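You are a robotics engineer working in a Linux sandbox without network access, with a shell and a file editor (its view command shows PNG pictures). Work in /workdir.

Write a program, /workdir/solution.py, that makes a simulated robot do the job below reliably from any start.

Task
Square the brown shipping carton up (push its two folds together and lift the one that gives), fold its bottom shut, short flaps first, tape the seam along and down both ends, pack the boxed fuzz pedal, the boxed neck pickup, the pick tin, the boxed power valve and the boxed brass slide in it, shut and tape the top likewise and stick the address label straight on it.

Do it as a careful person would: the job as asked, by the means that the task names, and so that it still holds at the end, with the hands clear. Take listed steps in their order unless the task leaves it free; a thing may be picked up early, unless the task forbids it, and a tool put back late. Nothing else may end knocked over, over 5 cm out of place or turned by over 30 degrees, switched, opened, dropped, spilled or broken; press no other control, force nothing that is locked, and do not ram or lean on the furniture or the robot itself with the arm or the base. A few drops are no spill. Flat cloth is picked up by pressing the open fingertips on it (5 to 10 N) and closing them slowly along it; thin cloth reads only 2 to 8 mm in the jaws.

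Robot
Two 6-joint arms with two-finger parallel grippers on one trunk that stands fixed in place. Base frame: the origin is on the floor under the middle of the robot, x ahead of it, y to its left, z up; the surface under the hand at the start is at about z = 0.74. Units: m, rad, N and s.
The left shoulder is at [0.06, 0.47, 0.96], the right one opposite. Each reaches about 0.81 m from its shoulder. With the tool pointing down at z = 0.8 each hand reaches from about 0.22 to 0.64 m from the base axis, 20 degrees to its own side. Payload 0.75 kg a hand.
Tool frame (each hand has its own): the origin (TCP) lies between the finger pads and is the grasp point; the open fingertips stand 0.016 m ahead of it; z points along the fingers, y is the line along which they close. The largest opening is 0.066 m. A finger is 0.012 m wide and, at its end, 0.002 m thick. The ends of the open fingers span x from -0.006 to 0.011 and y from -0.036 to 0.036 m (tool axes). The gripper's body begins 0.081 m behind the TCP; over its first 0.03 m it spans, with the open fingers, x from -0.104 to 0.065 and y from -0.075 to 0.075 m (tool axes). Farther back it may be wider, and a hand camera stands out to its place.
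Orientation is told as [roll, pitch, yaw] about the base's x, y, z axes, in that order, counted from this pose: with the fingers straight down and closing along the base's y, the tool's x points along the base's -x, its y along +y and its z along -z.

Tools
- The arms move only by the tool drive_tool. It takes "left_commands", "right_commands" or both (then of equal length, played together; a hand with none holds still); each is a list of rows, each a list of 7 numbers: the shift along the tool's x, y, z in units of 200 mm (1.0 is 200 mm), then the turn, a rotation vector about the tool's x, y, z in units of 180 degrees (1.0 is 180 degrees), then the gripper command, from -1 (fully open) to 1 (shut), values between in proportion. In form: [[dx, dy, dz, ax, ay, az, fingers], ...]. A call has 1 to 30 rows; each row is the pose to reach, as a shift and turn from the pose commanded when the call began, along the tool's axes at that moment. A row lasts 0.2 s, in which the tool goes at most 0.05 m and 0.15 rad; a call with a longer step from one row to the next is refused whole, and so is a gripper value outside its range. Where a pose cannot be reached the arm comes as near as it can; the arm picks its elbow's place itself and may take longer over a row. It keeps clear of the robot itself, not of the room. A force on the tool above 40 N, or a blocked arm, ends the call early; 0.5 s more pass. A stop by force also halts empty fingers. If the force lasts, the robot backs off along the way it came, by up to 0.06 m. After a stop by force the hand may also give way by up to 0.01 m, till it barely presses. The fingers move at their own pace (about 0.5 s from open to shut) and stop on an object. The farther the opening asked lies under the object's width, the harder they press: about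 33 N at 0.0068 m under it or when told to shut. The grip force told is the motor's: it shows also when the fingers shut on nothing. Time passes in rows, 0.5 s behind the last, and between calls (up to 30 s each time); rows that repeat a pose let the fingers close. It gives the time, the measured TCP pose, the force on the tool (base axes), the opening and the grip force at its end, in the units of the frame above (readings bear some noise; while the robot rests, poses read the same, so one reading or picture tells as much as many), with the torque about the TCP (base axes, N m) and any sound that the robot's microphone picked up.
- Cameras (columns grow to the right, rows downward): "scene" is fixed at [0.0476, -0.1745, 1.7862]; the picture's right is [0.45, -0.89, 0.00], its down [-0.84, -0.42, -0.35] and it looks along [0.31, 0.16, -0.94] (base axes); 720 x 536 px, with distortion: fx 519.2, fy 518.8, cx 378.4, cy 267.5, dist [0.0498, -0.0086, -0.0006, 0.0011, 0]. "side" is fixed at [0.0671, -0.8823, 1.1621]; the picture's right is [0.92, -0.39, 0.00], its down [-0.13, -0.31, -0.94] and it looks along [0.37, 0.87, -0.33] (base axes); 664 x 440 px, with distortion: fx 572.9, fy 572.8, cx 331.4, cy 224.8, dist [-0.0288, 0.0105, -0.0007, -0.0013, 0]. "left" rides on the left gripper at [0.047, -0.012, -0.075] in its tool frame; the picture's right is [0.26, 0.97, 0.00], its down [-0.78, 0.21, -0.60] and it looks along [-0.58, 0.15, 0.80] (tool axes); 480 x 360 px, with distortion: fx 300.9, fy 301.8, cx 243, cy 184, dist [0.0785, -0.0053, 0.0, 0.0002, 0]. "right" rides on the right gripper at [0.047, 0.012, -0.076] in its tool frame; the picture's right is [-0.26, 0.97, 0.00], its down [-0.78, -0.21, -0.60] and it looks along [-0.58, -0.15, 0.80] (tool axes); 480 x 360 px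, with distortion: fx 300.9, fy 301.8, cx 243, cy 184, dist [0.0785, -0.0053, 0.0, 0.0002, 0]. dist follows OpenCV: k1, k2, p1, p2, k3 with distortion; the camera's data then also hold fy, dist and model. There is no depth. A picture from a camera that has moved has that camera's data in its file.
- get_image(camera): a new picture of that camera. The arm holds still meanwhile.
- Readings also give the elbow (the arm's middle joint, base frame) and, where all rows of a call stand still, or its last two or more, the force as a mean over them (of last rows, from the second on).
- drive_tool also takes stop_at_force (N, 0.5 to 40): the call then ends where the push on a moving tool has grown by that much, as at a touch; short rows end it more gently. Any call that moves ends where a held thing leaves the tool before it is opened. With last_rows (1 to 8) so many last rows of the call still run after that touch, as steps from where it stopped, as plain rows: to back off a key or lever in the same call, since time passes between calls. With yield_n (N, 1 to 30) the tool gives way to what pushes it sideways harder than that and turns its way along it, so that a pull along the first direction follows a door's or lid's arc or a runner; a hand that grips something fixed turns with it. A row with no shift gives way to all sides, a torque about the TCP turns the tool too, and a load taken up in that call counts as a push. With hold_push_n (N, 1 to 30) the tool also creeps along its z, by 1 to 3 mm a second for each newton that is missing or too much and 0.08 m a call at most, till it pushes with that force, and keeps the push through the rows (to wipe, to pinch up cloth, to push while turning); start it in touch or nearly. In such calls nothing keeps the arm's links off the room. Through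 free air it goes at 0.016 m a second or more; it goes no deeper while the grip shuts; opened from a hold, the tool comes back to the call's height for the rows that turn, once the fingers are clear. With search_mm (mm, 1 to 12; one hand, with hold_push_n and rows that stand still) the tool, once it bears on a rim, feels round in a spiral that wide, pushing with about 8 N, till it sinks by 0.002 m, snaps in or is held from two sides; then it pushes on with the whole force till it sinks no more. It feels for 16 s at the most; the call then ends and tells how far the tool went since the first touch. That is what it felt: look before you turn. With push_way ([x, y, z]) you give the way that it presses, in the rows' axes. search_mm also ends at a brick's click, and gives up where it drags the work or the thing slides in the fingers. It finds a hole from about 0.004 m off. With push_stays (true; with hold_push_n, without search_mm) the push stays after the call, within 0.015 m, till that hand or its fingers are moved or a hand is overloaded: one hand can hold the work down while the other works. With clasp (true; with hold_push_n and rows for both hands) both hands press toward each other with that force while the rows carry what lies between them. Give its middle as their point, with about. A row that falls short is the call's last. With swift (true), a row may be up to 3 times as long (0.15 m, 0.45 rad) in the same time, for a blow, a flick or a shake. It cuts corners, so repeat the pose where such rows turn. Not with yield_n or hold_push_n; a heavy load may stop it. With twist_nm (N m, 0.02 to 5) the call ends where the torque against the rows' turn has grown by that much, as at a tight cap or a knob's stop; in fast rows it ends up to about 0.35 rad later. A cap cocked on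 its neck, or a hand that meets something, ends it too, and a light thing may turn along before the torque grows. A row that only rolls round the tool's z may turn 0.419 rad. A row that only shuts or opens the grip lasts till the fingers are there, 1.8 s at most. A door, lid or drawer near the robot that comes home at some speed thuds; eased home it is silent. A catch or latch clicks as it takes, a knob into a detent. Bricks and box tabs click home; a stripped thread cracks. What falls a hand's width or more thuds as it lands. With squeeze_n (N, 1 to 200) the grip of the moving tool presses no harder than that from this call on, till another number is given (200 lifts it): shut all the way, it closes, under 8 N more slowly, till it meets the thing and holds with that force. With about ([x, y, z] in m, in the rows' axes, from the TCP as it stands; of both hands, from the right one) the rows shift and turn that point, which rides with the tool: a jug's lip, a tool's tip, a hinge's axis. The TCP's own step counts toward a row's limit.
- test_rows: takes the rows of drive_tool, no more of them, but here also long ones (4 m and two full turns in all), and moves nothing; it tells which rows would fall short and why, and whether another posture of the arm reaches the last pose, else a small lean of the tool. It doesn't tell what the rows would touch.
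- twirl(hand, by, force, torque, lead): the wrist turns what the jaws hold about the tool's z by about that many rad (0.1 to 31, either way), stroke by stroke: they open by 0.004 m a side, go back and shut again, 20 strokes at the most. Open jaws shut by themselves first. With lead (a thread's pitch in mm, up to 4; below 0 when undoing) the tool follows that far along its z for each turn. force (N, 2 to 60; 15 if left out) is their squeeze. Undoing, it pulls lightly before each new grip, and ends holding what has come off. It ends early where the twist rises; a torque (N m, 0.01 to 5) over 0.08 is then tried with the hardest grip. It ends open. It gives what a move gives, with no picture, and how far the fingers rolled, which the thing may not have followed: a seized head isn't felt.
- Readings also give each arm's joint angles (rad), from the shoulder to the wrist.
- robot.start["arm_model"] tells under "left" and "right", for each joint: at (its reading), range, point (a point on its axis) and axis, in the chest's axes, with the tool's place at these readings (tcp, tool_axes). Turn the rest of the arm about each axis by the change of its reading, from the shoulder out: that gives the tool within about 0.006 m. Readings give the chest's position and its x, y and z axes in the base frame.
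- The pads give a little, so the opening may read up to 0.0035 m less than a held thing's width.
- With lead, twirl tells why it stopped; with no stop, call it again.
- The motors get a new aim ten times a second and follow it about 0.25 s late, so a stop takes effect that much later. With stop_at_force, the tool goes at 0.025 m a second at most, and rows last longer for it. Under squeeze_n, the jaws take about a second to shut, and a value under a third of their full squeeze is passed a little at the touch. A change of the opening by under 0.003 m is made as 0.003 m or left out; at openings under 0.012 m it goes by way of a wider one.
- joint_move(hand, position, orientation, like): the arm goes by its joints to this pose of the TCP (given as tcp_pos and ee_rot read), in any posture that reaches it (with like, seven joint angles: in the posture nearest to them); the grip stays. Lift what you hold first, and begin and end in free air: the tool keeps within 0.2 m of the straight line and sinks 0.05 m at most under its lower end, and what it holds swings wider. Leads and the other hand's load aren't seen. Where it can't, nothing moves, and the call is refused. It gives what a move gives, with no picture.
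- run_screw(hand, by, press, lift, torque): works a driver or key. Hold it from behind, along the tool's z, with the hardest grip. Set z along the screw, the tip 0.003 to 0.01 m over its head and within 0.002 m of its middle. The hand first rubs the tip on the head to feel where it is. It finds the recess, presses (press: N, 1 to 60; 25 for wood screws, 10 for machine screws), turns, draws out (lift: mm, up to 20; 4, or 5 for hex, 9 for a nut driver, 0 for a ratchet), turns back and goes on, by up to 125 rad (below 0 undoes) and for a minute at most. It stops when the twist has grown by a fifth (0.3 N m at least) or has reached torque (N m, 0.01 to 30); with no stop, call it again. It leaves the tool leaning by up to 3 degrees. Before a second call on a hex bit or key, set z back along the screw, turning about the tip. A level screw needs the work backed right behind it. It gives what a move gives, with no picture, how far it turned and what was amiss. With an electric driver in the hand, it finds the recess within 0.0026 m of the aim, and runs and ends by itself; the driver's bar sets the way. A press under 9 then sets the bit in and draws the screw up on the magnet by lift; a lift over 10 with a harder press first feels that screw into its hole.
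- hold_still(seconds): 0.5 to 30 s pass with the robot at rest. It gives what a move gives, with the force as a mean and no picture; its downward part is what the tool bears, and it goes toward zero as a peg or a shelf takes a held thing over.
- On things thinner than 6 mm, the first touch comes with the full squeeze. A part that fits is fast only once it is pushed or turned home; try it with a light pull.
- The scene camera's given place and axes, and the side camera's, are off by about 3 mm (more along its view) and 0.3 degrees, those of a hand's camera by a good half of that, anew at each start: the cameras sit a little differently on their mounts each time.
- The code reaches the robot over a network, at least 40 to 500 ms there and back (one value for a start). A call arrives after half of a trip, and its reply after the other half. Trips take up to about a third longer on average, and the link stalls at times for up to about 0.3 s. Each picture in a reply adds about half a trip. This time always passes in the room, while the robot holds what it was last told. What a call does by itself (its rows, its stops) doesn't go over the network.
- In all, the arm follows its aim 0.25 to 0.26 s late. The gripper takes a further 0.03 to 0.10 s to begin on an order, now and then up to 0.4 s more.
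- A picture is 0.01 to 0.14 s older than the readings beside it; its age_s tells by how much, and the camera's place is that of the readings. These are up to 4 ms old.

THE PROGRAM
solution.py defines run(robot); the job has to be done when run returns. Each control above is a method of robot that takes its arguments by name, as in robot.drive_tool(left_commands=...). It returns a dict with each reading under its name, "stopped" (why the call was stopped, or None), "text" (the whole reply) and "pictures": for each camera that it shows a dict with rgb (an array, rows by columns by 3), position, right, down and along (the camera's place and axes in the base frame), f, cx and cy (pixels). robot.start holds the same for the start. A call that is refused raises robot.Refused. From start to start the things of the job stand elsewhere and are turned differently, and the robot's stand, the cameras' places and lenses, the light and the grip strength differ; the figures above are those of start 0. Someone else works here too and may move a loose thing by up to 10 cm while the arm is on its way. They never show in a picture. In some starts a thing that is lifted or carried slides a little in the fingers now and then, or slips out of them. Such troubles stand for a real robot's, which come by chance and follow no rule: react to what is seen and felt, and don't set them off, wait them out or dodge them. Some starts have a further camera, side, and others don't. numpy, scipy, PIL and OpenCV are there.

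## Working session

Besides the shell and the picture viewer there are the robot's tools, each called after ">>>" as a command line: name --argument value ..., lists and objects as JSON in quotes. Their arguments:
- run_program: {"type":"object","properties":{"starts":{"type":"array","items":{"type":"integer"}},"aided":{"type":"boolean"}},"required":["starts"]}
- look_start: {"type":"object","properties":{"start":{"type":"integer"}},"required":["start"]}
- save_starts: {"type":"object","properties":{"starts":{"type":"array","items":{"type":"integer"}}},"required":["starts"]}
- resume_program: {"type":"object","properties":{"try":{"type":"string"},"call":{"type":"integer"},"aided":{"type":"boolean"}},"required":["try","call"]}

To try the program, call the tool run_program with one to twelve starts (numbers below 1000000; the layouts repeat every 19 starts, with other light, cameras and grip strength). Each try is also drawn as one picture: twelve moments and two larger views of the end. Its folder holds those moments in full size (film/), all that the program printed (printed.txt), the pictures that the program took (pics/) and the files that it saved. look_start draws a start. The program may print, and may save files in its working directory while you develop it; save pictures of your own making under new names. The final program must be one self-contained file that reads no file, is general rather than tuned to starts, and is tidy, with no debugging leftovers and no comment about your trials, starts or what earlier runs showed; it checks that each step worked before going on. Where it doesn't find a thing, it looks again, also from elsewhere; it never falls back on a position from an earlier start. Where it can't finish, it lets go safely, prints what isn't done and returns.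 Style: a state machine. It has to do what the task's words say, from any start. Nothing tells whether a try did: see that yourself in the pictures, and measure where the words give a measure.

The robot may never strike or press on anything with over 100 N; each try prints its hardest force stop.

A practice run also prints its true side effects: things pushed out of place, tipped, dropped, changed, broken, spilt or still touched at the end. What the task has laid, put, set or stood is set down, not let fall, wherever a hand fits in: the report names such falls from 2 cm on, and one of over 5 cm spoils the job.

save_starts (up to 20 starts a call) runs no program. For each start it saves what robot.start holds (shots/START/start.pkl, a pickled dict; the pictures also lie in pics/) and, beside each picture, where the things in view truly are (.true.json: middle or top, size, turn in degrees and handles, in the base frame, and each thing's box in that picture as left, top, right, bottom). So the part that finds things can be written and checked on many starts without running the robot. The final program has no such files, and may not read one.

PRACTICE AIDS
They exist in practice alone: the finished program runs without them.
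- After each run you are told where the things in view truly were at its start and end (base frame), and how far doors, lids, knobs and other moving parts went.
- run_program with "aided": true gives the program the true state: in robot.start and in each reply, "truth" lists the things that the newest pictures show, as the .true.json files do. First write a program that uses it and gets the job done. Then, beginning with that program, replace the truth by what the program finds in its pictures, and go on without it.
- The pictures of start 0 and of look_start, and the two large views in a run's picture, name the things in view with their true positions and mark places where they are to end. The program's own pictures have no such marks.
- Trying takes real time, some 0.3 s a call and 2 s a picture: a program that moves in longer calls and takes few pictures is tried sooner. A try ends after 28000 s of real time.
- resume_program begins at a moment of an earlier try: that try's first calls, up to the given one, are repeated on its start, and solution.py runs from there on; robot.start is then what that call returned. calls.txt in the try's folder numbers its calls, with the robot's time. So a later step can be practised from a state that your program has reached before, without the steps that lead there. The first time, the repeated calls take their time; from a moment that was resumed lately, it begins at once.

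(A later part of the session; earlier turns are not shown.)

```bash
cd /workdir && sed -n 262,312p src/h_job.py; cat src/g_poses.py; cat src/e_things.py src/f_sight.py src/i_run.py
```

```text
    def turn_back(self):
        return self.turn("bottom")

    # ------------------------------------------------------------ closing

    def move(self, left=(), right=(), **options):
        """Takes the hands through poses given in the carton's frame."""
        self.body.line(*([self.carton.pose @ hand for hand in path] or None for path in (left, right)), **options)

    def push_long_flap(self, sign, start):
        """The right hand folds the far (1) or near (-1) long flap flat, and stays on it."""
        body, move, inward = self.body, self.move, -sign * self.carton.pose[:3, 0]
        behind = on_long_flap(sign, start, 0.012)
        move(right=[shifted(behind, Z * 0.045 - Y * 0.07), shifted(behind, Z * 0.045)], free=True)
        body.settle(0.002, sides=["right"])
        move(right=[behind], speed=0.08, free=True)
        for end, push in ((10, inward * 4), (35, inward * 5 - Z * 2), (60, inward * 3 - Z * 4), (92, -Z * 7)):
            if end > start:
                move(right=[on_long_flap(sign, angle) for angle in np.linspace(start, end, 4)], speed=0.06,
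                     pushes=dict(right=push))
                start = end
            if self.right.miss[2] > 0.02:
                raise Trouble("the long flap jams")

    def fold(self):
        """Folds the short flaps in, keeps both down with the open left hand, and folds the long flaps over them."""
        body, move, (stance, stand, _, (near, far, *shorts)) = self.body, self.move, self.carton
        start = max(0, min(shorts) - 5)

        def short_flaps(angle, lift=0.0):
            return stand @ spanning(angle, lift), stand @ on_short_flap(angle * 1.08, lift)

        body.swing(*(shifted(hand, Z * 0.08) for hand in short_flaps(start, 0.03)), openings=dict(left=OPENING, right=0))
        body.both([shifted(hand, Z * 0.03) for hand in short_flaps(start, 0.015)], free=True)
        body.settle()
        body.both(short_flaps(start, 0.012), speed=0.08, free=True)
        body.both(*(short_flaps(angle) for angle in np.linspace(start, 98, 9)), speed=0.08, pushes=down(left=3, right=3))
        move(right=[on_short_flap(80, 0.005), shifted(on_short_flap(70, 0.02), Z * 0.04 - Y * 0.05)], speed=0.08)
        self.push_long_flap(1, far)

        holding = touching(leaning(Y, 25, Y, (0.035, 0.045, 0)), Z)
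        move([shifted(spanning(98), Z * 0.03), shifted(holding, Z * 0.05)], openings=dict(left=[OPENING, 0]), speed=0.1,
             free=True)
        body.settle(0.002, sides=["left"])
        move([holding], speed=0.06, pushes=down(left=9))
        move(right=[shifted(on_long_flap(1, 90), Z * 0.04), shifted(on_long_flap(1, 90), Z * 0.07 - Y * 0.09)], free=True)
        self.push_long_flap(-1, near)
        move([shifted(holding, by) for by in ((0.01, 0, 0.03), (0.03, 0, 0.06), (0, 0.1, 0.1))],
             [on_long_flap(-1, 60, 0.003), on_long_flap(-1, 40, 0.02), shifted(on_long_flap(-1, 40, 0.02), Z * 0.05 - Y * 0.09)],
             speed=0.1, free=True)
        return self.expect(stance, stand, flaps=(46, 48, 88, 88))


# ---------------------------------------------------------------- hand poses, in the frames of the things

def leaning(toward, lean, closing, point=(0, 0, 0)):
    """A hand with its fingertips at a point and its wrist leaning by some degrees toward a side."""
    return tool(np.array(point, float), -Z * np.cos(lean * DEG) - toward * np.sin(lean * DEG), closing, TIP)


def touching(hand, normal):
    """Moves a hand off a face so far that the rim of its fingertips just touches."""
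    return shifted(hand, normal * (np.abs(normal @ hand[:3, :3]) @ (0.006, 0.002, 0)))


def flap_point(hinge, outward, angle, radius, lift=0.0):
    """A point on the outer face of a flap that is folded in by some degrees, and the normal there."""
    cos, sin = np.cos(angle * DEG), np.sin(angle * DEG)
    normal = outward * cos + Z * sin
    return hinge + radius * (Z * cos - outward * sin) + normal * (BOARD + lift), normal


def at_fold(y, z, lean, opening=0.0):
    """A hand whose right fingertip is at a fold of the flat carton."""
    hand = leaning(Y, lean, Y, (0, y, z))
    return shifted(hand, hand[:3, 1] * opening / 2)


def on_short_flap(angle, lift=0.0):
    """The right hand on the right short flap."""
    point, normal = flap_point(vec(0.02, -LONG, -0.004), -Y, angle, 0.056 - angle / 7500, lift)
    return touching(leaning(-Y, 35, X, point), normal)


def spanning(angle, lift=0.0):
    """The open left hand with one finger on the left short flap; once that is flat, the other meets the right one."""
    point, _ = flap_point(vec(-0.02, LONG, -0.004), Y, angle, np.interp(angle, (60, 98), (0.058, 0.068)), lift)
    toward = vec(-15, np.interp(angle, (0, 90), (22, 2)), 0)
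    hand = leaning(unit(toward), norm(toward), Y, point + Z * 0.001)
    return shifted(hand, -hand[:3, 1] * OPENING / 2)


def on_long_flap(sign, angle, lift=0.0):
    """The right hand on the far (1) or near (-1) long flap."""
    taper = max(0, 0.012 * np.sin((18 - angle) * DEG))
    point, normal = flap_point(vec(sign * WIDE, -0.04, 0), sign * X, angle, 0.058 - max(0, angle) / 15000, lift + taper)
    return touching(leaning(-Y, 38, X, point), normal)


def inside_long_flap(sign, angle, lift=0.0):
    """The left (1) or right (-1) hand on the inner face of the far or near long flap."""
    point, normal = flap_point(sign * WIDE * X, sign * X, angle, 0.058, -2 * BOARD - lift)
    return touching(leaning(sign * Y, 33, -sign * X, point), -normal)


def at_corners(carton, diagonal, wide=0.0, back=0.0):
    """Both hands, 0.04 m open, round two opposite upright edges of a standing carton."""
    hands = []
    for sign in (1, -1):
        out = sign * unit(diagonal * carton[:3, 0] + carton[:3, 1])
        corner = apply(carton, (sign * diagonal * (WIDE + BOARD), sign * (LONG + BOARD), -0.022))
        hand = leaning(unit(out / 2 + sign * Y), 25, diagonal * sign * np.cross(Z, out), corner + out * (wide - 0.015))
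        hands.append(hand @ frame((0, 0, -back)))
    return hands


def prongs(point, roll, tilt, out):
    """Both hands with their open fingertips on the carton's ends."""
    hands = []
    for sign in (1, -1):
        hand = touching(leaning(sign * Y, 90 - tilt, sign * X, point + sign * Y * (LONG + BOARD + out)), sign * Y)
        hands.append(turned(hand, Y * roll * DEG, point))
    return hands


GUN_GRIP = leaning(X, 4, -Y, (-0.047, -0.018, -0.023))


def gun_on_nose(share):
    """The tape gun on its way from lying flat (0) to standing on its roller (1), so that it cannot droop."""
    axes = rot(-Z * 18 * DEG * share ** 2) @ rot(Y * 45 * DEG * share ** 0.8) @ rot(X * 74 * DEG * share ** 1.2)
    rim = ROLLER - Z * GUN_HEIGHT
    return frame(rim - axes @ rim + Z * (ROLLER_RADIUS - 0.003) * norm(axes[2, :2]), axes)


def taping(roller, y, z, pitch, cant=0.0):
    """The right hand with the gun's roller in the plane of the seam and its nose pitched down."""
    nose = -Z * np.sin(pitch * DEG) - Y * np.cos(pitch * DEG)
    axes = rot(Y * cant * DEG) @ np.column_stack([nose, np.cross(-X, nose), -X])
    return frame(vec(0, y, z) - axes @ roller, axes) @ GUN_GRIP


def at_label(y, z, pitch, opening=0.0):
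    """The right hand from the side at the label's free end, its lower fingertip at y and z."""
    hand = tool(vec(-0.034, y, z), vec(-0.05, np.cos(pitch * DEG), -np.sin(pitch * DEG)), Z, TIP)
    return shifted(hand, hand[:3, 1] * opening / 2)


def under_label(angle, opening):
    """The same hand with the label's edge on its lower finger, the label tipped about its other edge."""
    edge = vec(1 - 2 * np.cos(angle * DEG), 2 * np.sin(angle * DEG)) * LABEL[1] / 2
    return at_label(*(edge + 0.016 * vec(np.cos(42 * DEG), -np.sin(42 * DEG))), 42, opening)


# ---------------------------------------------------------------- the things of the job
# A carton's frame has x across it (away from the robot), y along its seam (to the left) and z up.
# It lies on the bench under the middle of a lying carton, and at the rim of a standing one.
# Stances: lying as an open "tube" (flat at rack 0), "bottom" up, on its "side" with the bottom shut, "top" up.
# Rack is the angle between the walls; flaps tells how far the near, far, left and right one are folded in (degrees).

Carton = collections.namedtuple("Carton", "stance pose rack flaps", defaults=(90, (0, 0, 0, 0)))

LONG, WIDE, DEEP = 0.102, 0.072, 0.051      # half sizes, to the middle of the board
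FLAP, BOARD = 0.07, 0.002
LEVELS = {"tube": TABLE, "bottom": TABLE + 2 * DEEP + FLAP, "side": TABLE, "top": TABLE + BOARD + 2 * DEEP}
GOODS = {"pickup": (0.092, 0.044, 0.030), "slide": (0.070, 0.030, 0.030), "pedal": (0.105, 0.054, 0.048),
         "valve": (0.088, 0.036, 0.036), "tin": (0.062, 0.046, 0.020)}
LABEL, FEEDER_TOP = (0.09, 0.06), 0.815
GUN_HEIGHT = 0.029                                          # of the middle of the lying tape gun
HANDLE = 0.022                                              # its handle's thickness
TWIST = 11.7                                                # the roller's give for each unit that the jaws are forced open
ROLLER, ROLLER_RADIUS = vec(0.1415, -0.049, 0), 0.012       # in its frame, x to its nose


class Sight:
    def __init__(self, body):
        self.body = body


def run(robot):
    job = Job(robot)
    state = job.survey
    while state:
        state = state()
```

```bash
cd /workdir && cat src/a_geom.py src/b_arm.py
```

```text
import collections
import contextlib
import itertools
import re

import cv2
import numpy as np
from scipy.ndimage import map_coordinates
from scipy.optimize import least_squares
from scipy.spatial.transform import Rotation

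TABLE = 0.74
X, Y, Z = np.eye(3)
DEG = np.pi / 180
SIDES = ("left", "right")


class Trouble(Exception):
    """A step did not work out."""


# ---------------------------------------------------------------- geometry

def vec(*values):
    return np.array(values, float)


def unit(v):
    return np.asarray(v, float) / np.linalg.norm(v, axis=-1, keepdims=True)


def norm(v):
    return float(np.linalg.norm(v))


def wrap(angle, period=2 * np.pi):
    return (angle + period / 2) % period - period / 2


def rot(v):
    angle = norm(v)
    if angle < 1e-12:
        return np.eye(3)
    x, y, z = np.asarray(v) / angle
    k = np.array([[0, -z, y], [z, 0, -x], [-y, x, 0]])
    return np.eye(3) + np.sin(angle) * k + (1 - np.cos(angle)) * k @ k


def rotvec(matrix):
    return Rotation.from_matrix(matrix).as_rotvec()


def frame(origin=(0, 0, 0), axes=np.eye(3)):
    pose = np.eye(4)
    pose[:3, :3], pose[:3, 3] = axes, origin
    return pose


def flat_frame(x, y, z, yaw):
    return frame((x, y, z), rot(Z * yaw))


def yaw_of(pose):
    return np.arctan2(pose[1, 0], pose[0, 0])


def inv(pose):
    return frame(-pose[:3, :3].T @ pose[:3, 3], pose[:3, :3].T)


def apply(pose, points):
    return np.asarray(points, float) @ pose[:3, :3].T + pose[:3, 3]


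def shifted(pose, by):
    return frame(by) @ pose


def turned(pose, by, about):
    return frame(about - rot(by) @ about, rot(by)) @ pose


def blend(a, b, t):
    turn = rotvec(b[:3, :3] @ a[:3, :3].T)
    return frame(a[:3, 3] + t * (b[:3, 3] - a[:3, 3]), rot(turn * t) @ a[:3, :3])


def gap(a, b):
    """Distance and angle between two poses."""
    return norm(a[:3, 3] - b[:3, 3]), norm(rotvec(a[:3, :3].T @ b[:3, :3]))


def tool(point, along, closing, ahead=0.0):
    """The tool pose that has the place `ahead` of the TCP at `point`."""
    z = unit(along)
    y = unit(closing - z * np.dot(closing, z))
    return frame(point - z * ahead, np.column_stack([np.cross(y, z), y, z]))


# ---------------------------------------------------------------- arms

JOINTS = [0, 1, 3, 4, 5, 6]
TOOL_DOWN = np.diag([-1.0, 1, -1])
TIP = 0.016
OPENING = 0.066
REACH = 0.578
STIFFNESS = vec(80, 215, 215, 62, 250, 14)


def camera_pose(picture):
    axes = np.column_stack([picture["right"], picture["down"], picture["along"]])
    return frame(picture["position"], Rotation.from_matrix(axes).as_matrix())


class Arm:
    """Kinematics of one arm, with the correction from its readings to its true pose."""

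    def __init__(self, start, side):
        model = start["arm_model"][side]
        chest = np.array(start["chest position"])
        self.side = side
        self.sign = 1 if side == "left" else -1
        self.home = np.array(model["at"])[JOINTS]
        self.limits = np.array(model["range"])[JOINTS]
        self.points = np.array(model["point"])[JOINTS] + chest
        self.axes = unit(np.array(model["axis"])[JOINTS])
        axes = Rotation.from_matrix(np.array(model["tool_axes"]).T).as_matrix()
        self.tcp = frame(np.array(model["tcp"]) + chest, axes)
        self.offset = np.zeros(6)
        self.mount = np.eye(4)
        self.grip = -1.0
        self.carry()
        self.read(start)
        self.resync()
        self.camera = inv(self.reading) @ camera_pose(start["pictures"][side])

    def read(self, reply):
        turn = Rotation.from_euler("xyz", reply[self.side + "_ee_rot"]).as_matrix()
        self.reading = frame(reply[self.side + "_tcp_pos"], turn @ TOOL_DOWN)
        self.q = self.solve(self.reading, np.array(reply[self.side + "_joint angles"])[JOINTS])[0]
        self.force = np.array(reply[self.side + "_ft_force"])
        self.opening = reply[self.side + "_finger_gap"]

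    def carry(self, weight=0.0, middle=Z * 0, point=Z * TIP):
        """Tells what the hand bears, and with which point it pushes (both in the tool's frame)."""
        self.weight, self.middle, self.point = weight, middle, point

    def resync(self):
        self.command, self.aim_q = self.reading.copy(), self.q + self.offset
        self.rubbing, self.push = np.zeros(6), np.zeros(3)

    def ordered(self, q, rubbing, push):
        """The pose to order so that the soft, rubbing joints come to q with the fingertips pushing."""
        now, places, axes = self.chain(q - self.offset)
        radius = norm(((now[:3, 3] + places[4]) / 2 - self.points[1])[:2])
        trail = rubbing * vec(0.0045, 0.024 * radius, 0.007, 0.003, 0.003, 0.006)
        torque = (np.cross(axes, apply(now, self.point) - places) @ push
                  + np.cross(axes, apply(now, self.middle) - places) @ Z * self.weight)
        return self.forward(q - self.offset + trail + torque / STIFFNESS)

    def learn(self, share):
        """In free air, what is left between aim and pose is an error in the tracked command."""
        miss = self.reading @ inv(self.forward(self.aim_q - self.offset))
        self.command = blend(self.command, miss @ self.command, share)

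    def chain(self, q):
        """Tool pose, joint places and joint axes at the angles q."""
        turn, shift, places, axes = np.eye(3), np.zeros(3), [], []
        for point, axis, angle in zip(self.points, self.axes, q - self.home):
            places.append(turn @ point + shift)
            axes.append(turn @ axis)
            step = rot(axes[-1] * angle)
            turn, shift = step @ turn, step @ (shift - places[-1]) + places[-1]
        return frame(shift, turn) @ self.tcp, np.array(places), np.array(axes)

    def forward(self, q):
        return self.chain(q)[0]

    def solve(self, pose, q):
        """The joint angles near q for a tool pose, and the error that is left."""
        for _ in range(40):
            now, places, axes = self.chain(q)
            error = np.r_[pose[:3, 3] - now[:3, 3], 0.2 * rotvec(pose[:3, :3] @ now[:3, :3].T)]
            if norm(error) < 2e-5:
                break
            jac = np.vstack([np.cross(axes, now[:3, 3] - places).T, 0.2 * axes.T])
            step = np.linalg.solve(jac.T @ jac + 1e-5 * np.eye(6), jac.T @ error)
            q = q + step * min(1, 0.4 / np.abs(step).max())
        return q, norm(error)

    def slack(self, q):
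        """How far (rad) a posture is from the joints' ends and from a stretched elbow."""
        q = q - self.offset
        stretch = 6 * (REACH - norm(self.chain(q)[1][4] - self.points[1]))
        return min((q - self.limits[:, 0]).min() - 0.04, (self.limits[:, 1] - q).min() - 0.04, stretch)

    def posture(self, pose, wrist_bend=1):
        """The elbow-up posture for a tool pose, with the wrist bent down (1) or up (-1)."""
        wrist = apply(pose, (0, 0, -0.2)) - self.points[1]
        heading = np.arctan2(wrist[1], wrist[0]) * self.axes[0, 2]
        distance = min(norm(wrist), 0.6)
        half = np.arccos(distance / 0.606)
        rise = np.arctan2(wrist[2], norm(wrist[:2]))
        q = vec(heading, 1.374 - rise - half, 2 * half + 0.197, 0, 0, 0)
        now, _, axes = self.chain(q)
        forearm = now[:3, 2]
        bend = wrist_bend * np.cross(forearm, pose[:3, 2])
        q[4] = wrist_bend * np.arctan2(norm(bend), forearm @ pose[:3, 2])
        q[3] = np.arctan2(axes[3] @ np.cross(axes[4], bend), axes[4] @ bend)
        now, _, axes = self.chain(q)
        q[5] = np.arctan2(axes[5] @ np.cross(now[:3, 1], pose[:3, 1]), now[:3, 1] @ pose[:3, 1])
        q, error = self.solve(pose, q)
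        return q if error < 1e-3 else None

    def eased(self, pose):
        """Leans a hand that is just out of reach toward the shoulder, about the point that it works with."""
        point, shoulder = apply(pose, self.point), self.points[1]
        for _ in range(30):
            wrist = apply(pose, (0, 0, -0.2))
            if norm(wrist - shoulder) < REACH:
                break
            pose = turned(pose, unit(np.cross(wrist - point, shoulder - point)) * DEG / 2, point)
        return pose

    def peering(self, hand, target, distance):
        """Shifts a hand so that its camera sees a target above the fingers, from a distance."""
        camera = hand @ self.camera
        return shifted(hand, target - apply(camera, unit((-0.03, -0.22, 1)) * distance))

    @property
    def pose(self):
        return self.forward(self.q + self.offset)

    @property
    def aim(self):
        return self.forward(self.aim_q)

    @property
    def miss(self):
        """How far the point that the hand works with is off its aim."""
        return apply(self.pose, self.point) - apply(self.aim, self.point)

    @property
    def tip(self):
        return apply(self.pose, Z * TIP)


def grip_for(opening):
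    return float(np.clip(1 - 2 * opening / OPENING, -1, 1))


class Body:
    """Moves both arms along paths given in true poses, and takes pictures."""

    def __init__(self, robot):
        self.robot = robot
        self.left, self.right = (Arm(robot.start, side) for side in SIDES)
        self.arms = {"left": self.left, "right": self.right}
        self.scene_fix = np.eye(4)
        self.reply, self.sounds = robot.start, []

    def take(self, reply):
        self.reply = reply
        self.sounds += re.findall(r"[a-z]+", str(reply.get("heard", "")))
        for arm in self.arms.values():
            arm.read(reply)
        return reply

    def play(self, tracks, free=False, pushes=None, holding=False, **options):
        """Runs one list of (joint angles, grip) per arm."""
        count = max(len(track) for track in tracks.values())
        plans = {}
        for side, track in tracks.items():
            arm = self.arms[side]
            q, rubbing, plans[side] = arm.aim_q, arm.rubbing, []
            ramp = np.zeros((count, 3))
            if pushes and side in pushes:
                ramp = np.linspace(arm.push, pushes[side], count + 1)[1:]
            for (goal, grip), push in zip(track + track[-1:] * count, ramp):
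                q, rubbing = goal, np.clip(rubbing + (goal - q) / 0.001, -1, 1)
                plans[side].append((arm.ordered(q, rubbing, push), grip, q, rubbing, push))
        k = 0
        while k < len(plans[side]):
            before = {s: plan[k - 1][0] if k else self.arms[s].command for s, plan in plans.items()}
            if any(d > 0.049 or a > 0.147 for d, a in (gap(before[s], plans[s][k][0]) for s in plans)):
                for side, plan in plans.items():
                    plan.insert(k, (blend(before[side], plan[k][0], 0.5), *plan[k][1:]))
            else:
                k += 1
        first = 0
        while first < k:
            rows = {}
            for side, plan in plans.items():
                arm, part = self.arms[side], plan[first:first + 30]
                steps = [(inv(arm.command) @ pose, grip) for pose, grip, *_ in part]
                rows[side + "_commands"] = [
                    [float(v) for v in (*(step[:3, 3] / 0.2), *(rotvec(step[:3, :3]) / np.pi), grip)]
                    for step, grip in steps]
                arm.command, arm.grip, arm.aim_q, arm.rubbing, arm.push = part[-1]
            reply = self.take(self.robot.drive_tool(**rows, **options))
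            short = [key for key in reply if "out of reach" in key or "short" in key]
            for side in plans:
                if reply["stopped"] or any(side in key for key in short):
                    self.arms[side].resync()
            let_go = re.search(r"row (\d+).*held thing left", reply["stopped"] or "")
            if let_go and not holding:
                first += int(let_go[1]) - 1
                rest = {side: [(q, grip) for _, grip, q, *_ in plan[first:]] for side, plan in plans.items()}
                return self.play(rest, free, pushes, **options)
            if reply["stopped"] or short:
                raise Trouble(reply["stopped"] or short[0])
            first += 30
        if free:
            for side in plans:
                self.arms[side].learn(0.6)

    def settle(self, within=0.001, tries=3, sides=SIDES):
        """Brings hands in free air closer to their aims."""
        for _ in range(tries):
            tracks = {}
            for side in sides:
                arm = self.arms[side]
                if norm(arm.miss) > within:
                    tracks[side] = [(arm.aim_q, arm.grip)]
                    arm.aim_q = arm.q + arm.offset
            if tracks:
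                self.play(tracks, free=True)

    def bear(self, arm, push):
        """Lets a hand follow what gives way under it, till it pushes as hard as asked."""
        for _ in range(3):
            ahead = arm.miss @ unit(push)
            if abs(ahead) < 0.0015 and norm(arm.push - push) < 0.1:
                break
            self.line(**{arm.side: shifted(arm.aim, unit(push) * ahead)}, rows=2, pushes={arm.side: push})

    def line(self, left=None, right=None, speed=0.15, openings=None, rows=1, **options):
        """Takes the hands in step through poses, on straight lines."""
        paths = {side: [self.arms[side].aim] + (path if isinstance(path, list) else [path])
                 for side, path in zip(SIDES, (left, right)) if path is not None}
        legs = max(len(path) for path in paths.values()) - 1
        paths = {s: p + p[-1:] * (legs + 1 - len(p)) for s, p in paths.items()}
        lengths = [max(max(d / (0.2 * speed), a / min(0.13, speed), 1e-6)
                       for d, a in (gap(p[k], p[k + 1]) for p in paths.values())) for k in range(legs)]
        marks = np.r_[0, np.cumsum(lengths)]
        times = np.interp(np.linspace(0, marks[-1], max(rows, int(marks[-1]) + 1) + 1)[1:], marks, np.arange(legs + 1))
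        tracks = {}
        for side, path in paths.items():
            arm = self.arms[side]
            q, tracks[side] = arm.aim_q, []
            grip = [arm.grip]
            if openings and side in openings:
                wanted = openings[side]
                grip = grip + list(map(grip_for, wanted)) if isinstance(wanted, list) else [grip_for(wanted)]
            for t in times:
                k = min(int(t), legs - 1)
                q, error = arm.solve(arm.eased(blend(path[k], path[k + 1], t - k)), q)
                if error > 1e-3 or arm.slack(q) < -0.035:
                    raise Trouble(f"the {side} hand cannot reach along its way")
                tracks[side].append((q, float(np.interp(t, np.arange(len(grip)), grip))))
        self.play(tracks, **options)

    def swing(self, left=None, right=None, openings=None):
        """Takes the hands through poses in free air, by their joints."""
        tracks = {}
        for side, path in zip(SIDES, (left, right)):
            if path is None:
                continue
            arm = self.arms[side]
            q, tracks[side] = arm.aim_q, []
            grip = grip_for(openings[side]) if openings and side in openings else arm.grip
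            for pose in path if isinstance(path, list) else [path]:
                goal = pose if pose.ndim == 1 else arm.posture(arm.eased(pose))
                if goal is None or arm.slack(goal) < -0.035:
                    raise Trouble(f"the {side} hand cannot reach its goal")
                fine = [arm.forward(q + (goal - q) * t) for t in np.linspace(0, 1, 21)]
                size = np.array([gap(a, b) for a, b in zip(fine, fine[1:])]) / (0.046, 0.138)
                count = int(max(20 * size.max(), np.abs(goal - q).max() / 0.2)) + 1
                tracks[side] += [(q + (goal - q) * (k + 1) / count, grip) for k in range(count)]
                q = goal
        self.play(tracks, free=True)
        for side, track in tracks.items():
            arm, goal = self.arms[side], track[-1][0]
            if np.abs(arm.q + arm.offset - goal).max() > 0.6:
                self.change_posture(arm, goal - arm.offset)

    def change_posture(self, arm, q):
        """Turns the wrist over where the arm has come to its goal in the other posture."""
        pose = arm.forward(q)
        angles = Rotation.from_matrix(pose[:3, :3] @ TOOL_DOWN).as_euler("xyz")
        self.take(self.robot.joint_move(hand=arm.side, position=pose[:3, 3].tolist(), orientation=angles.tolist(),
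                                        like=np.insert(q, 2, 0).tolist()))
        arm.resync()

    def both(self, *pairs, **options):
        """Takes the hands through pairs of poses."""
        self.line(*map(list, zip(*pairs)), **options)

    def fingers(self, arm, opening, rows=3, **options):
        """Sets the opening of a hand where it stands."""
        self.play({arm.side: [(arm.aim_q, grip_for(opening))] * rows}, **options)

    def look(self, camera):
        return View(self.robot.get_image(camera=camera)["pictures"][camera], camera, self)
```

```bash
cd /workdir && cat src/c_view.py src/d_calib.py exp/aid.py; cat vis.py
```

```text
# ---------------------------------------------------------------- cameras

class View:
    """A picture with its camera's calibrated pose."""

    def __init__(self, picture, camera, body):
        self.camera = camera
        self.rgb = np.ascontiguousarray(picture["rgb"])
        self.focal = vec(picture["f"], picture.get("fy", picture["f"]))
        self.centre = vec(picture["cx"], picture["cy"])
        self.dist = np.array(picture.get("dist", np.zeros(5)), float)
        self.given = camera_pose(picture)
        if camera in SIDES:
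            arm = body.arms[camera]
            self.on_tool, self.opening = arm.camera, arm.opening
            self.q = arm.solve(self.given @ inv(arm.camera), arm.q)[0]
        self.place(body)

    def place(self, body):
        if self.camera in SIDES:
            arm = body.arms[self.camera]
            self.pose = arm.forward(self.q + arm.offset) @ self.on_tool @ arm.mount
        else:
            self.pose = self.given @ body.scene_fix if self.camera == "scene" else self.given

    def project(self, points):
        local = apply(inv(self.pose), points)
        depth = np.maximum(local[..., 2], 1e-3)
        x, y = np.clip(local[..., 0] / depth, -2, 2), np.clip(local[..., 1] / depth, -2, 2)
        k1, k2, p1, p2, _ = self.dist
        r = x * x + y * y
        scale = 1 + k1 * r + k2 * r * r
        bent = np.stack([x * scale + 2 * p1 * x * y + p2 * (r + 2 * x * x),
                         y * scale + p1 * (r + 2 * y * y) + 2 * p2 * x * y], -1)
        return bent * self.focal + self.centre

    def local_rays(self, pixels):
        plain = ((np.asarray(pixels, float) - self.centre) / self.focal).reshape(-1, 1, 2)
        plain = cv2.undistortPoints(plain, np.eye(3), self.dist).reshape(-1, 2)
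        return unit(np.c_[plain, np.ones(len(plain))])

    def on_level(self, pixels, height):
        rays = self.local_rays(pixels) @ self.pose[:3, :3].T
        return self.pose[:3, 3] + rays * (height - self.pose[2, 3]) / rays[:, 2:]

    def inside(self, pixels, margin=2):
        size = np.array(self.rgb.shape[1::-1])
        return ((pixels >= margin) & (pixels <= size - 1 - margin)).all(-1)

    def free(self):
        """Mask of the pixels that the hand's own fingers leave free."""
        mask = np.full(self.rgb.shape[:2], 255, np.uint8)
        if self.camera in SIDES:
            to_base = self.pose @ inv(self.on_tool)
            for sign in (1, -1):
                outline = [(x, sign * (self.opening / 2 + y), z)
                           for z, xs, ys in ((0.017, (-0.005, 0.01), (-0.001, 0.004)),
                                             (-0.01, (-0.013, 0.018), (0, 0.012)),
                                             (-0.05, (-0.026, 0.03), (0.002, 0.025)))
                           for x in xs for y in ys]
                hull = cv2.convexHull(self.project(apply(to_base, outline)).astype(np.int32))
                cv2.fillConvexPoly(mask, hull, 0)
            mask = cv2.erode(mask, np.ones((11, 11), np.uint8))
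        return mask

    def sample(self, points, image=None):
        """The picture's values at a grid of points."""
        pixels = self.project(points).astype(np.float32)
        return cv2.remap(self.rgb if image is None else image, pixels[..., 0], pixels[..., 1], cv2.INTER_LINEAR)


def level_grid(xs, ys, height):
    x, y = np.meshgrid(xs, ys, indexing="ij")
    return np.stack([x, y, np.full_like(x, height)], -1)


# ---------------------------------------------------------------- calibration

def features(view):
    """SIFT rays and descriptors, of the picture itself and of its view from straight above."""
    grey = cv2.createCLAHE(2.0, (4, 4)).apply(cv2.cvtColor(view.rgb, cv2.COLOR_RGB2GRAY))
    sift = cv2.SIFT_create(700, contrastThreshold=0.025, enable_precise_upscale=True)
    grid = level_grid(np.arange(0.15, 0.85, 0.0012), np.arange(-0.65, 0.7, 0.0012), TABLE + 0.03)
    mask = cv2.erode(view.sample(grid, view.free()), np.ones((5, 5), np.uint8))
    found = []
    for image, free, rectified in ((grey, view.free(), False), (view.sample(grid, grey), mask, True)):
        keys, descriptors = sift.detectAndCompute(image, free)
        if len(keys) < 2:
            found.append((np.zeros((0, 3)), np.zeros((0, 128), np.float32)))
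            continue
        pixels = np.array([key.pt for key in keys])
        if rectified:
            pixels = view.project(grid[0, 0] + 0.0012 * np.c_[pixels[:, ::-1], np.zeros(len(keys))])
        found.append((view.local_rays(pixels), np.sqrt(descriptors / descriptors.sum(1, keepdims=True))))
    return found


def crossing(origin_a, ray_a, origin_b, ray_b):
    """Where two rays pass each other, how far they miss, and their lengths up to there."""
    normal, base = np.cross(ray_a, ray_b), origin_b - origin_a
    square = np.maximum((normal ** 2).sum(-1), 1e-6)
    far_a = (np.cross(base, ray_b) * normal).sum(-1) / square
    far_b = (np.cross(base, ray_a) * normal).sum(-1) / square
    point = (origin_a + ray_a * far_a[:, None] + origin_b + ray_b * far_b[:, None]) / 2
    return point, (base * normal).sum(-1) / np.sqrt(square), far_a, far_b


def match_views(views):
    """Pairs of rays from two views that show the same spot of the bench."""
    found = [features(view) for view in views]
    pairs = []
    for (i, a), (j, b) in itertools.combinations(enumerate(views), 2):
        for (rays_a, desc_a), (rays_b, desc_b) in zip(found[i], found[j]):
            if min(len(rays_a), len(rays_b)) < 2:
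                continue
            distance = np.sqrt(np.maximum(2 - 2 * desc_a @ desc_b.T, 0))
            two = np.partition(distance, 1, axis=1)[:, :2]
            best = distance.argmin(1)
            keep = (two[:, 0] < 0.82 * two[:, 1]) & (distance.argmin(0)[best] == np.arange(len(best)))
            ra, rb = rays_a[keep], rays_b[best[keep]]
            wa, wb = ra @ a.pose[:3, :3].T, rb @ b.pose[:3, :3].T
            point, miss, far_a, far_b = crossing(a.pose[:3, 3], wa, b.pose[:3, 3], wb)
            good = ((np.abs(miss) < 0.06) & (np.minimum(far_a, far_b) > 0.1) & ((wa * wb).sum(1) < 0.99)
                    & (np.abs(point - (0.5, 0, 0.85)) < (0.4, 0.8, 0.22)).all(1))
            pairs += [(i, j, *u, *v) for u, v in zip(ra[good][:40], rb[good][:40])]
    return np.array(pairs).reshape(-1, 8)


def nudge(values):
    return frame(values[:3], rot(values[3:]))


def calibrate(body, views):
    """Finds the joints' zero errors and the cameras' mounting errors from overlapping pictures."""
    pairs = match_views(views)
    first, second = pairs[:, 0].astype(int), pairs[:, 1].astype(int)
    per_arm = [1.8 * DEG] * 6 + [0.0012] * 3 + [0.2 * DEG] * 3
    spread = np.array(per_arm * 2 + [0.0025, 0.0025, 0.004] + [0.3 * DEG] * 3)

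    def misses(scaled):
        values = scaled * spread
        for arm, own in zip(body.arms.values(), (values[:12], values[12:24])):
            arm.offset, arm.mount = own[:6], nudge(own[6:])
        body.scene_fix = nudge(values[24:])
        for view in views:
            view.place(body)
        poses = np.array([view.pose for view in views])
        a, b = poses[first], poses[second]
        _, miss, far_a, far_b = crossing(a[:, :3, 3], np.einsum("nij,nj->ni", a[:, :3, :3], pairs[:, 2:5]),
                                         b[:, :3, 3], np.einsum("nij,nj->ni", b[:, :3, :3], pairs[:, 5:]))
        return miss / np.hypot(np.clip(far_a, 0.2, 0.6), np.clip(far_b, 0.2, 0.6))

    before = {side: arm.offset.copy() for side, arm in body.arms.items()}
    scaled = np.zeros(len(spread))
    for scale in (0.03, 0.015, 0.008, 0.004, 0.003, 0.003):
        weight = 0.35 / scale / np.sqrt(1 + (misses(scaled) / scale) ** 4)
        scaled = least_squares(lambda s: np.r_[weight * misses(s), s], scaled, max_nfev=3, diff_step=1e-4).x
    agreed = np.abs(misses(scaled)) < 0.006
    for side, arm in body.arms.items():
        arm.aim_q = arm.aim_q + arm.offset - before[side]
    cameras = np.array([view.camera for view in views])
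    return {name: int((agreed & ((cameras[first] == name) | (cameras[second] == name))).sum())
            for name in (*SIDES, "scene")}


import pickle,base64,zlib,traceback,os
STATE=None;FROM=None;UNTIL=None;TRUE=True;VERB=0
np.set_printoptions(precision=3,suppress=True,linewidth=200)
LOG=open('log.txt','w');NAMES=dict(pickup='boxed neck pickup',slide='boxed brass slide',pedal='boxed fuzz pedal',valve='boxed power valve',tin='pick tin')
def log(*a): print(*a,file=LOG);LOG.flush()
def say(*a): print(*a);log(*a)
def truth(r):
    t=r.get('truth',[]); t=t['things'] if isinstance(t,dict) else t
    return {o['name'].replace('brown shipping carton','c'):o for o in t}
def flaps(T): return ' '.join('%s=%.0f'%(k[2:].replace(' flap','').replace(' bottom','B').replace(' top','T').replace(' wall','W'),o['now']) for k,o in sorted(T.items()) if 'now' in o and abs(o['now'])>.6)
class Spy:
    def __init__(s,r): s.r=r;s.n=0;s.T={};s.start=r.start;s.Refused=r.Refused;s.t=r.start['time_s']
    def get_image(s,camera):
        s.n+=1;r=s.r.get_image(camera=camera);s.T.update(truth(r));s.last=truth(r);return r
    def __getattr__(s,k):
        def f(**kw):
            r=getattr(s.r,k)(**kw);s.n+=1;s.t=r.get('time_s',s.t)
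            if 'left_tcp_pos' in r:
                fr=[x for x in traceback.extract_stack() if x.name not in('f','play','line','both','swing','settle','fingers','move','roll','bear','press','hover')][-1]
                s.job.body.left.read(r);s.job.body.right.read(r)
                log('%3d %6.1f %s:%d'%(s.n,s.t,fr.name,fr.lineno),*['| %s%s e%s F%s g%.4f'%(a[0],m.tip,((m.tip-apply(m.aim,Z*TIP))*1e3).round().astype(int),m.force.round().astype(int),m.opening) for a,m in s.job.body.arms.items() if a+'_commands' in kw],r.get('heard',''),r['stopped'] or '')
                if VERB=='roller':
                    f=[x for x,_ in traceback.walk_stack(None) if x.f_code.co_name=='roll']
                    if f and 'right_commands' in kw: L=f[0].f_locals;log('   R',(np.array(L['places'][-1][:2])*1e3).round(),'f%.1f'%norm(L['push']),((L['roller']-ROLLER)[:2]*1e3).round(),'miss',(s.job.right.miss@s.job.carton.pose[:3,:3]*1e3).round()[1:],rollerat(s.job),'g%.1f'%(s.job.right.opening*1e3),r.get('heard',''))
                elif VERB and fr.name in VERB.split() and not any(x.name in('settle','swing') for x in traceback.extract_stack()):
                    s.T={}
                    for c in s.cams: s.get_image(c)
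                    c=s.T.get('c',{});log('      #%d'%s.n,flaps(s.T),'|',c.get('centre'),c.get('yaw'),c.get('tilt'))
            return r
        return f
def peek(job,tag='',cams=('scene','side')):
    R=job.body.robot;R.T={}
    for c in cams:
        if c!='side' or 'side' in job.cams: R.get_image(c)
    c=R.T.get('c',{});say('  @',R.n,tag,flaps(R.T),'|',c.get('centre'),c.get('yaw'),c.get('tilt'));return R.T
def views_with_truth(sight,kind,cams=('scene','left','right'),guess=None):
    R=sight.body.robot;R.T={};V=[sight.body.look(c) for c in cams]
    if sight.side and len(cams)==3 and 'c' not in R.T: R.get_image('side')
    sight.known.update(R.T)
    if not os.environ.get('DRY'): pickle.dump(dict(kind=kind,views=[vars(v) for v in V],truth=R.T,guess=guess,q={s:(a.q+a.offset,a.opening) for s,a in sight.body.arms.items()}),open('see_%05d_%s.pkl'%(R.t*10,kind),'wb'))
    return R.T
def body_of(T):
    if 'c' in T: return T['c']
    o=T['c inside'];y=o['yaw']*DEG;p=np.array(o.get('top') or o['centre']);return dict(centre=list(p+.043*vec(-np.sin(y),np.cos(y),0)),yaw=o['yaw'])
def near_yaw(yaw,guess): return yaw_of(guess)+wrap(yaw-yaw_of(guess),np.pi)
def rack_of(T):
    w=[o['now'] for k,o in T.items() if k in('c left wall','c right wall')];return w[0]*DEG if w else np.pi/2
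def true_carton(T,guess):
    c=body_of(T);r=rack_of(T);z=c['centre'][2];tilt=c.get('tilt',0);lying=tilt<45 or tilt>135
    now=lambda n,e,d=0: T.get('c %s %s flap'%(n,e),{}).get('now',d)
    stance=('side' if max(now(n,'bottom') for n in('front','back','left','right'))>60 or (guess.stance in('side','bottom') and guess.flaps[0]>60) or guess.stance=='side' else 'tube') if lying else 'bottom' if z>.83 else 'top'
    if 'c left wall' not in T and 'c right wall' not in T: r=np.pi-T['c back wall']['now']*DEG if 'c back wall' in T else guess.rack*DEG
    F=flat_frame(*c['centre'][:2],LEVELS[stance],near_yaw((c['yaw']+90)*DEG,guess.pose))
    if lying: return Carton(stance,F@frame((0,-.072*np.cos(r),0)),r/DEG)
    up=stance=='top';F=F@frame(.072*vec(np.sin(r)*(-1 if up else 1),-np.cos(r),0))
    return Carton(stance,F,180-r/DEG if up else r/DEG,tuple(now(n,stance,d) for n,d in zip((('back','front') if up else('front','back'))+('left','right'),guess.flaps)))
class TrueSight:
    known={}
    def __init__(s,body): s.body=body;s.side='side' in body.robot.start['pictures']
    def tray(s,views):
        T=s.known=s.body.robot.T;o=T.get('order tray');p=o['centre'][:2] if o else np.array(T['boxed fuzz pedal']['centre'][:2])-(.085,.035)
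        if not os.environ.get('DRY'): pickle.dump(dict(kind='survey',views=[vars(v) for v in views],truth=T),open('see_survey.pkl','wb'))
        return flat_frame(*p,TABLE,0)
    def carton(s,expected,last):
        T=views_with_truth(s,'carton',guess=tuple(expected));C=true_carton(T,expected)
        log('  carton',C.stance,C.pose[:2,3],round(yaw_of(C.pose)/DEG),round(C.rack),np.round(C.flaps),'off',(inv(expected.pose)@C.pose)[:2,3],T.get('c',{}).get('tilt'));return C
    def gun(s,guess):
        o=views_with_truth(s,'gun',('scene','right')).get('red tape gun') or s.known['red tape gun'];log('  gun',o['centre'],o['yaw'],o['tilt']);return flat_frame(*o['centre'][:2],.769,o['yaw']*DEG)
    def good(s,name,guess,near=False):
        o=(views_with_truth(s,'good_'+name,('left',),guess).get(NAMES[name]) if near else None) or s.known[NAMES[name]];F=flat_frame(*o['centre'][:2],o['foot_top_z'][1],o['yaw']*DEG)
        if near:
            F=flat_frame(*F[:3,3],near_yaw(yaw_of(F),guess))
            if gap(F,guess)[0]>.003: say('  MOVED',name,F[:3,3]-guess[:3,3])
        return F
    def roller(s,stand,guess):
        T=views_with_truth(s,'roller',('left','scene'),(stand,guess));o=T['red tape gun'];C=inv(stand);c=apply(C,o['centre']);h=apply(C,o['handles'][0])
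        x=c[0]+(c-h)[0]*1.5-apply(C@guess,ROLLER)[0];log('  heldgun lateral %.1f'%(x*1e3));return x
    def label(s,guess):
        o=views_with_truth(s,'label',('scene','right')).get('address label') or s.known['address label'];return flat_frame(*o['centre'],(o['yaw']+90)*DEG)
    def held_label(s,guess):
        o=views_with_truth(s,'held',('scene','left'),guess).get('address label') or s.known['address label'];F=flat_frame(*o['centre'],(o['yaw']+90)*DEG);log('  held',o,(inv(guess)@F)[:3,3],yaw_of(inv(guess)@F)/DEG);return F
def gunat(job,tag,say=say):
    R=job.body.robot;R.T={};R.get_image('right')
    if 'red tape gun' not in R.T: R.get_image('scene')
    o=R.T.get('red tape gun')
    if not o: return say(tag,'unseen')
    G=job.right.pose@inv(GUN_GRIP);c=apply(inv(G),o['centre']);h=apply(inv(G),o['handles'][0]);d=unit(h-c)
    say('%s tilt %d exp %.0f | centre'%(tag,o['tilt'],np.arccos(G[2,2])/DEG),(c*1e3).round(),'handle',(h*1e3).round(),'droop %.1f twist %.1f gap %.4f'%(np.arcsin(d[2])/DEG,np.arctan2(-d[1],-d[0])/DEG,job.right.opening))
def lab(job,tag,cams=('side','left')):
    R=job.body.robot;R.T={}
    for c in cams: R.get_image(c)
    o=R.T.get('address label',{});say('  @',R.n,tag,{k:v for k,v in o.items() if k in('centre','yaw','tilt','foot_top_z')},job.right.tip.round(3),job.right.opening)
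def dump(job,state):
    b=job.body;R=b.robot;b.robot=None;rep=b.reply;b.reply=None
    d=dict(job={k:(tuple(v) if isinstance(v,Carton) else v) for k,v in vars(job).items() if k not in('body','left','right','sight','load')},body={k:v for k,v in vars(b).items() if k not in('left','right','arms')},arms={s:vars(a) for s,a in b.arms.items()},sight={k:v for k,v in vars(job.sight).items() if k not in('body','views')},state=state,t=R.t)
    if not os.environ.get('DRY'): pickle.dump(d,open('st_%05d_%s.pkl'%(round(R.t*10),state),'wb'))
    b.robot=R;b.reply=rep
def load(R):
    d=pickle.loads(zlib.decompress(base64.b64decode(STATE)));job=Job.__new__(Job);b=job.body=Body.__new__(Body);vars(b).update(d['body']);b.robot=R;b.arms={}
    for s in SIDES:
        a=Arm.__new__(Arm);vars(a).update(d['arms'][s]);b.arms[s]=a;setattr(b,s,a);setattr(job,s,a)
    vars(job).update({k:Carton(*v) if k in('carton','expected') and v else v for k,v in d['job'].items()});job.sight=Sight.__new__(Sight);vars(job.sight).update(d['sight']);job.sight.body=b;b.take(R.start);return job,d['state']
def run(robot):
    global Sight
    if TRUE: Sight=TrueSight
    R=Spy(robot)
    if STATE: job,name=load(R)
    else: job,name=Job(R),'survey';job.cams=list(robot.start['pictures'])
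    troubles=0;vars(job).setdefault("load",{});state=getattr(job,FROM or name);first=True;count=collections.Counter();R.job=job;R.cams=[c for c in('scene','side') if c in job.cams]
    while state:
        if state.__name__!='inspect': dump(job,state.__name__)
        count[state.__name__]+=1
        if count[state.__name__]>dict(inspect=70,pack=8).get(state.__name__,5): say('TOO OFTEN',state.__name__);break
        if UNTIL and not first and state.__name__ in UNTIL.split(): break
        log('==',state.__name__,R.t);first=False
        if os.environ.get('DRY'): robot.state=state.__name__;robot.job=job
        try: state=state()
        except Trouble as e:
            say('TROUBLE',e,[(x.name,x.lineno) for x in traceback.extract_tb(e.__traceback__)][1:3]);peek(job)
            if os.environ.get('DRY'): raise
            troubles+=1;state=job.recover
            if troubles>3: break
    if hasattr(job,'agreed') and not STATE: log('agreed',job.agreed,*[a.offset/DEG for a in job.body.arms.values()])
def rollerat(job):
    R=job.body.robot;R.T={};R.get_image('right')
    if 'red tape gun' not in R.T: R.get_image('scene')
    o=R.T.get('red tape gun');C=inv(job.carton.pose)
    if not o: return 'unseen'
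    c=apply(C,o['centre']);h=apply(C,o['handles'][0]);d=unit((c-h)*(0,1,1));a=np.arctan2(.018,.093)
    x=rot(X*a)@d;y=np.cross(-X,x);r=c+x*ROLLER[0]+y*ROLLER[1]+X*(c-h)[0]*1.5
    return 'roller %s p%.0f'%((r*1e3).round(),np.arctan2(-x[2],-x[1])/DEG)
# helpers for offline vision work
import pickle,glob,sys,os,json,time
from lib import *
import lib
np.set_printoptions(precision=3,suppress=True,linewidth=200)
def mkview(d):
    v=View.__new__(View);vars(v).update(d);return v
def see(f):
    d=pickle.load(open(f,'rb'));d['views']=[mkview(v) for v in d['views']];return d
def patch(v,c,r=.17,size=330,img=None):
    p=v.project(np.array(c));s=v.focal[0]*r/norm(v.pose[:3,3]-c);k=size/2/s
    M=np.array([[k,0,size/2-k*p[0]],[0,k,size/2-k*p[1]]]);return cv2.warpAffine(v.rgb if img is None else img,M,(size,size),flags=cv2.INTER_CUBIC),M
def sheet(ims,cols,f='v/a.png'):
    h=max(i.shape[0] for i in ims);w=max(i.shape[1] for i in ims);S=np.zeros((h*((len(ims)+cols-1)//cols),w*cols,3),np.uint8)
    for k,i in enumerate(ims): S[k//cols*h:k//cols*h+i.shape[0],k%cols*w:k%cols*w+i.shape[1]]=i
    cv2.imwrite(f,S[...,::-1])
if os.path.exists('v/a.png'): os.remove('v/a.png')
_a=open('exp/aid.py').read();exec(_a[_a.index('def body_of'):_a.index('class TrueSight')])
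def truec(d): return true_carton(d['truth'],Carton(*d['guess']))
```

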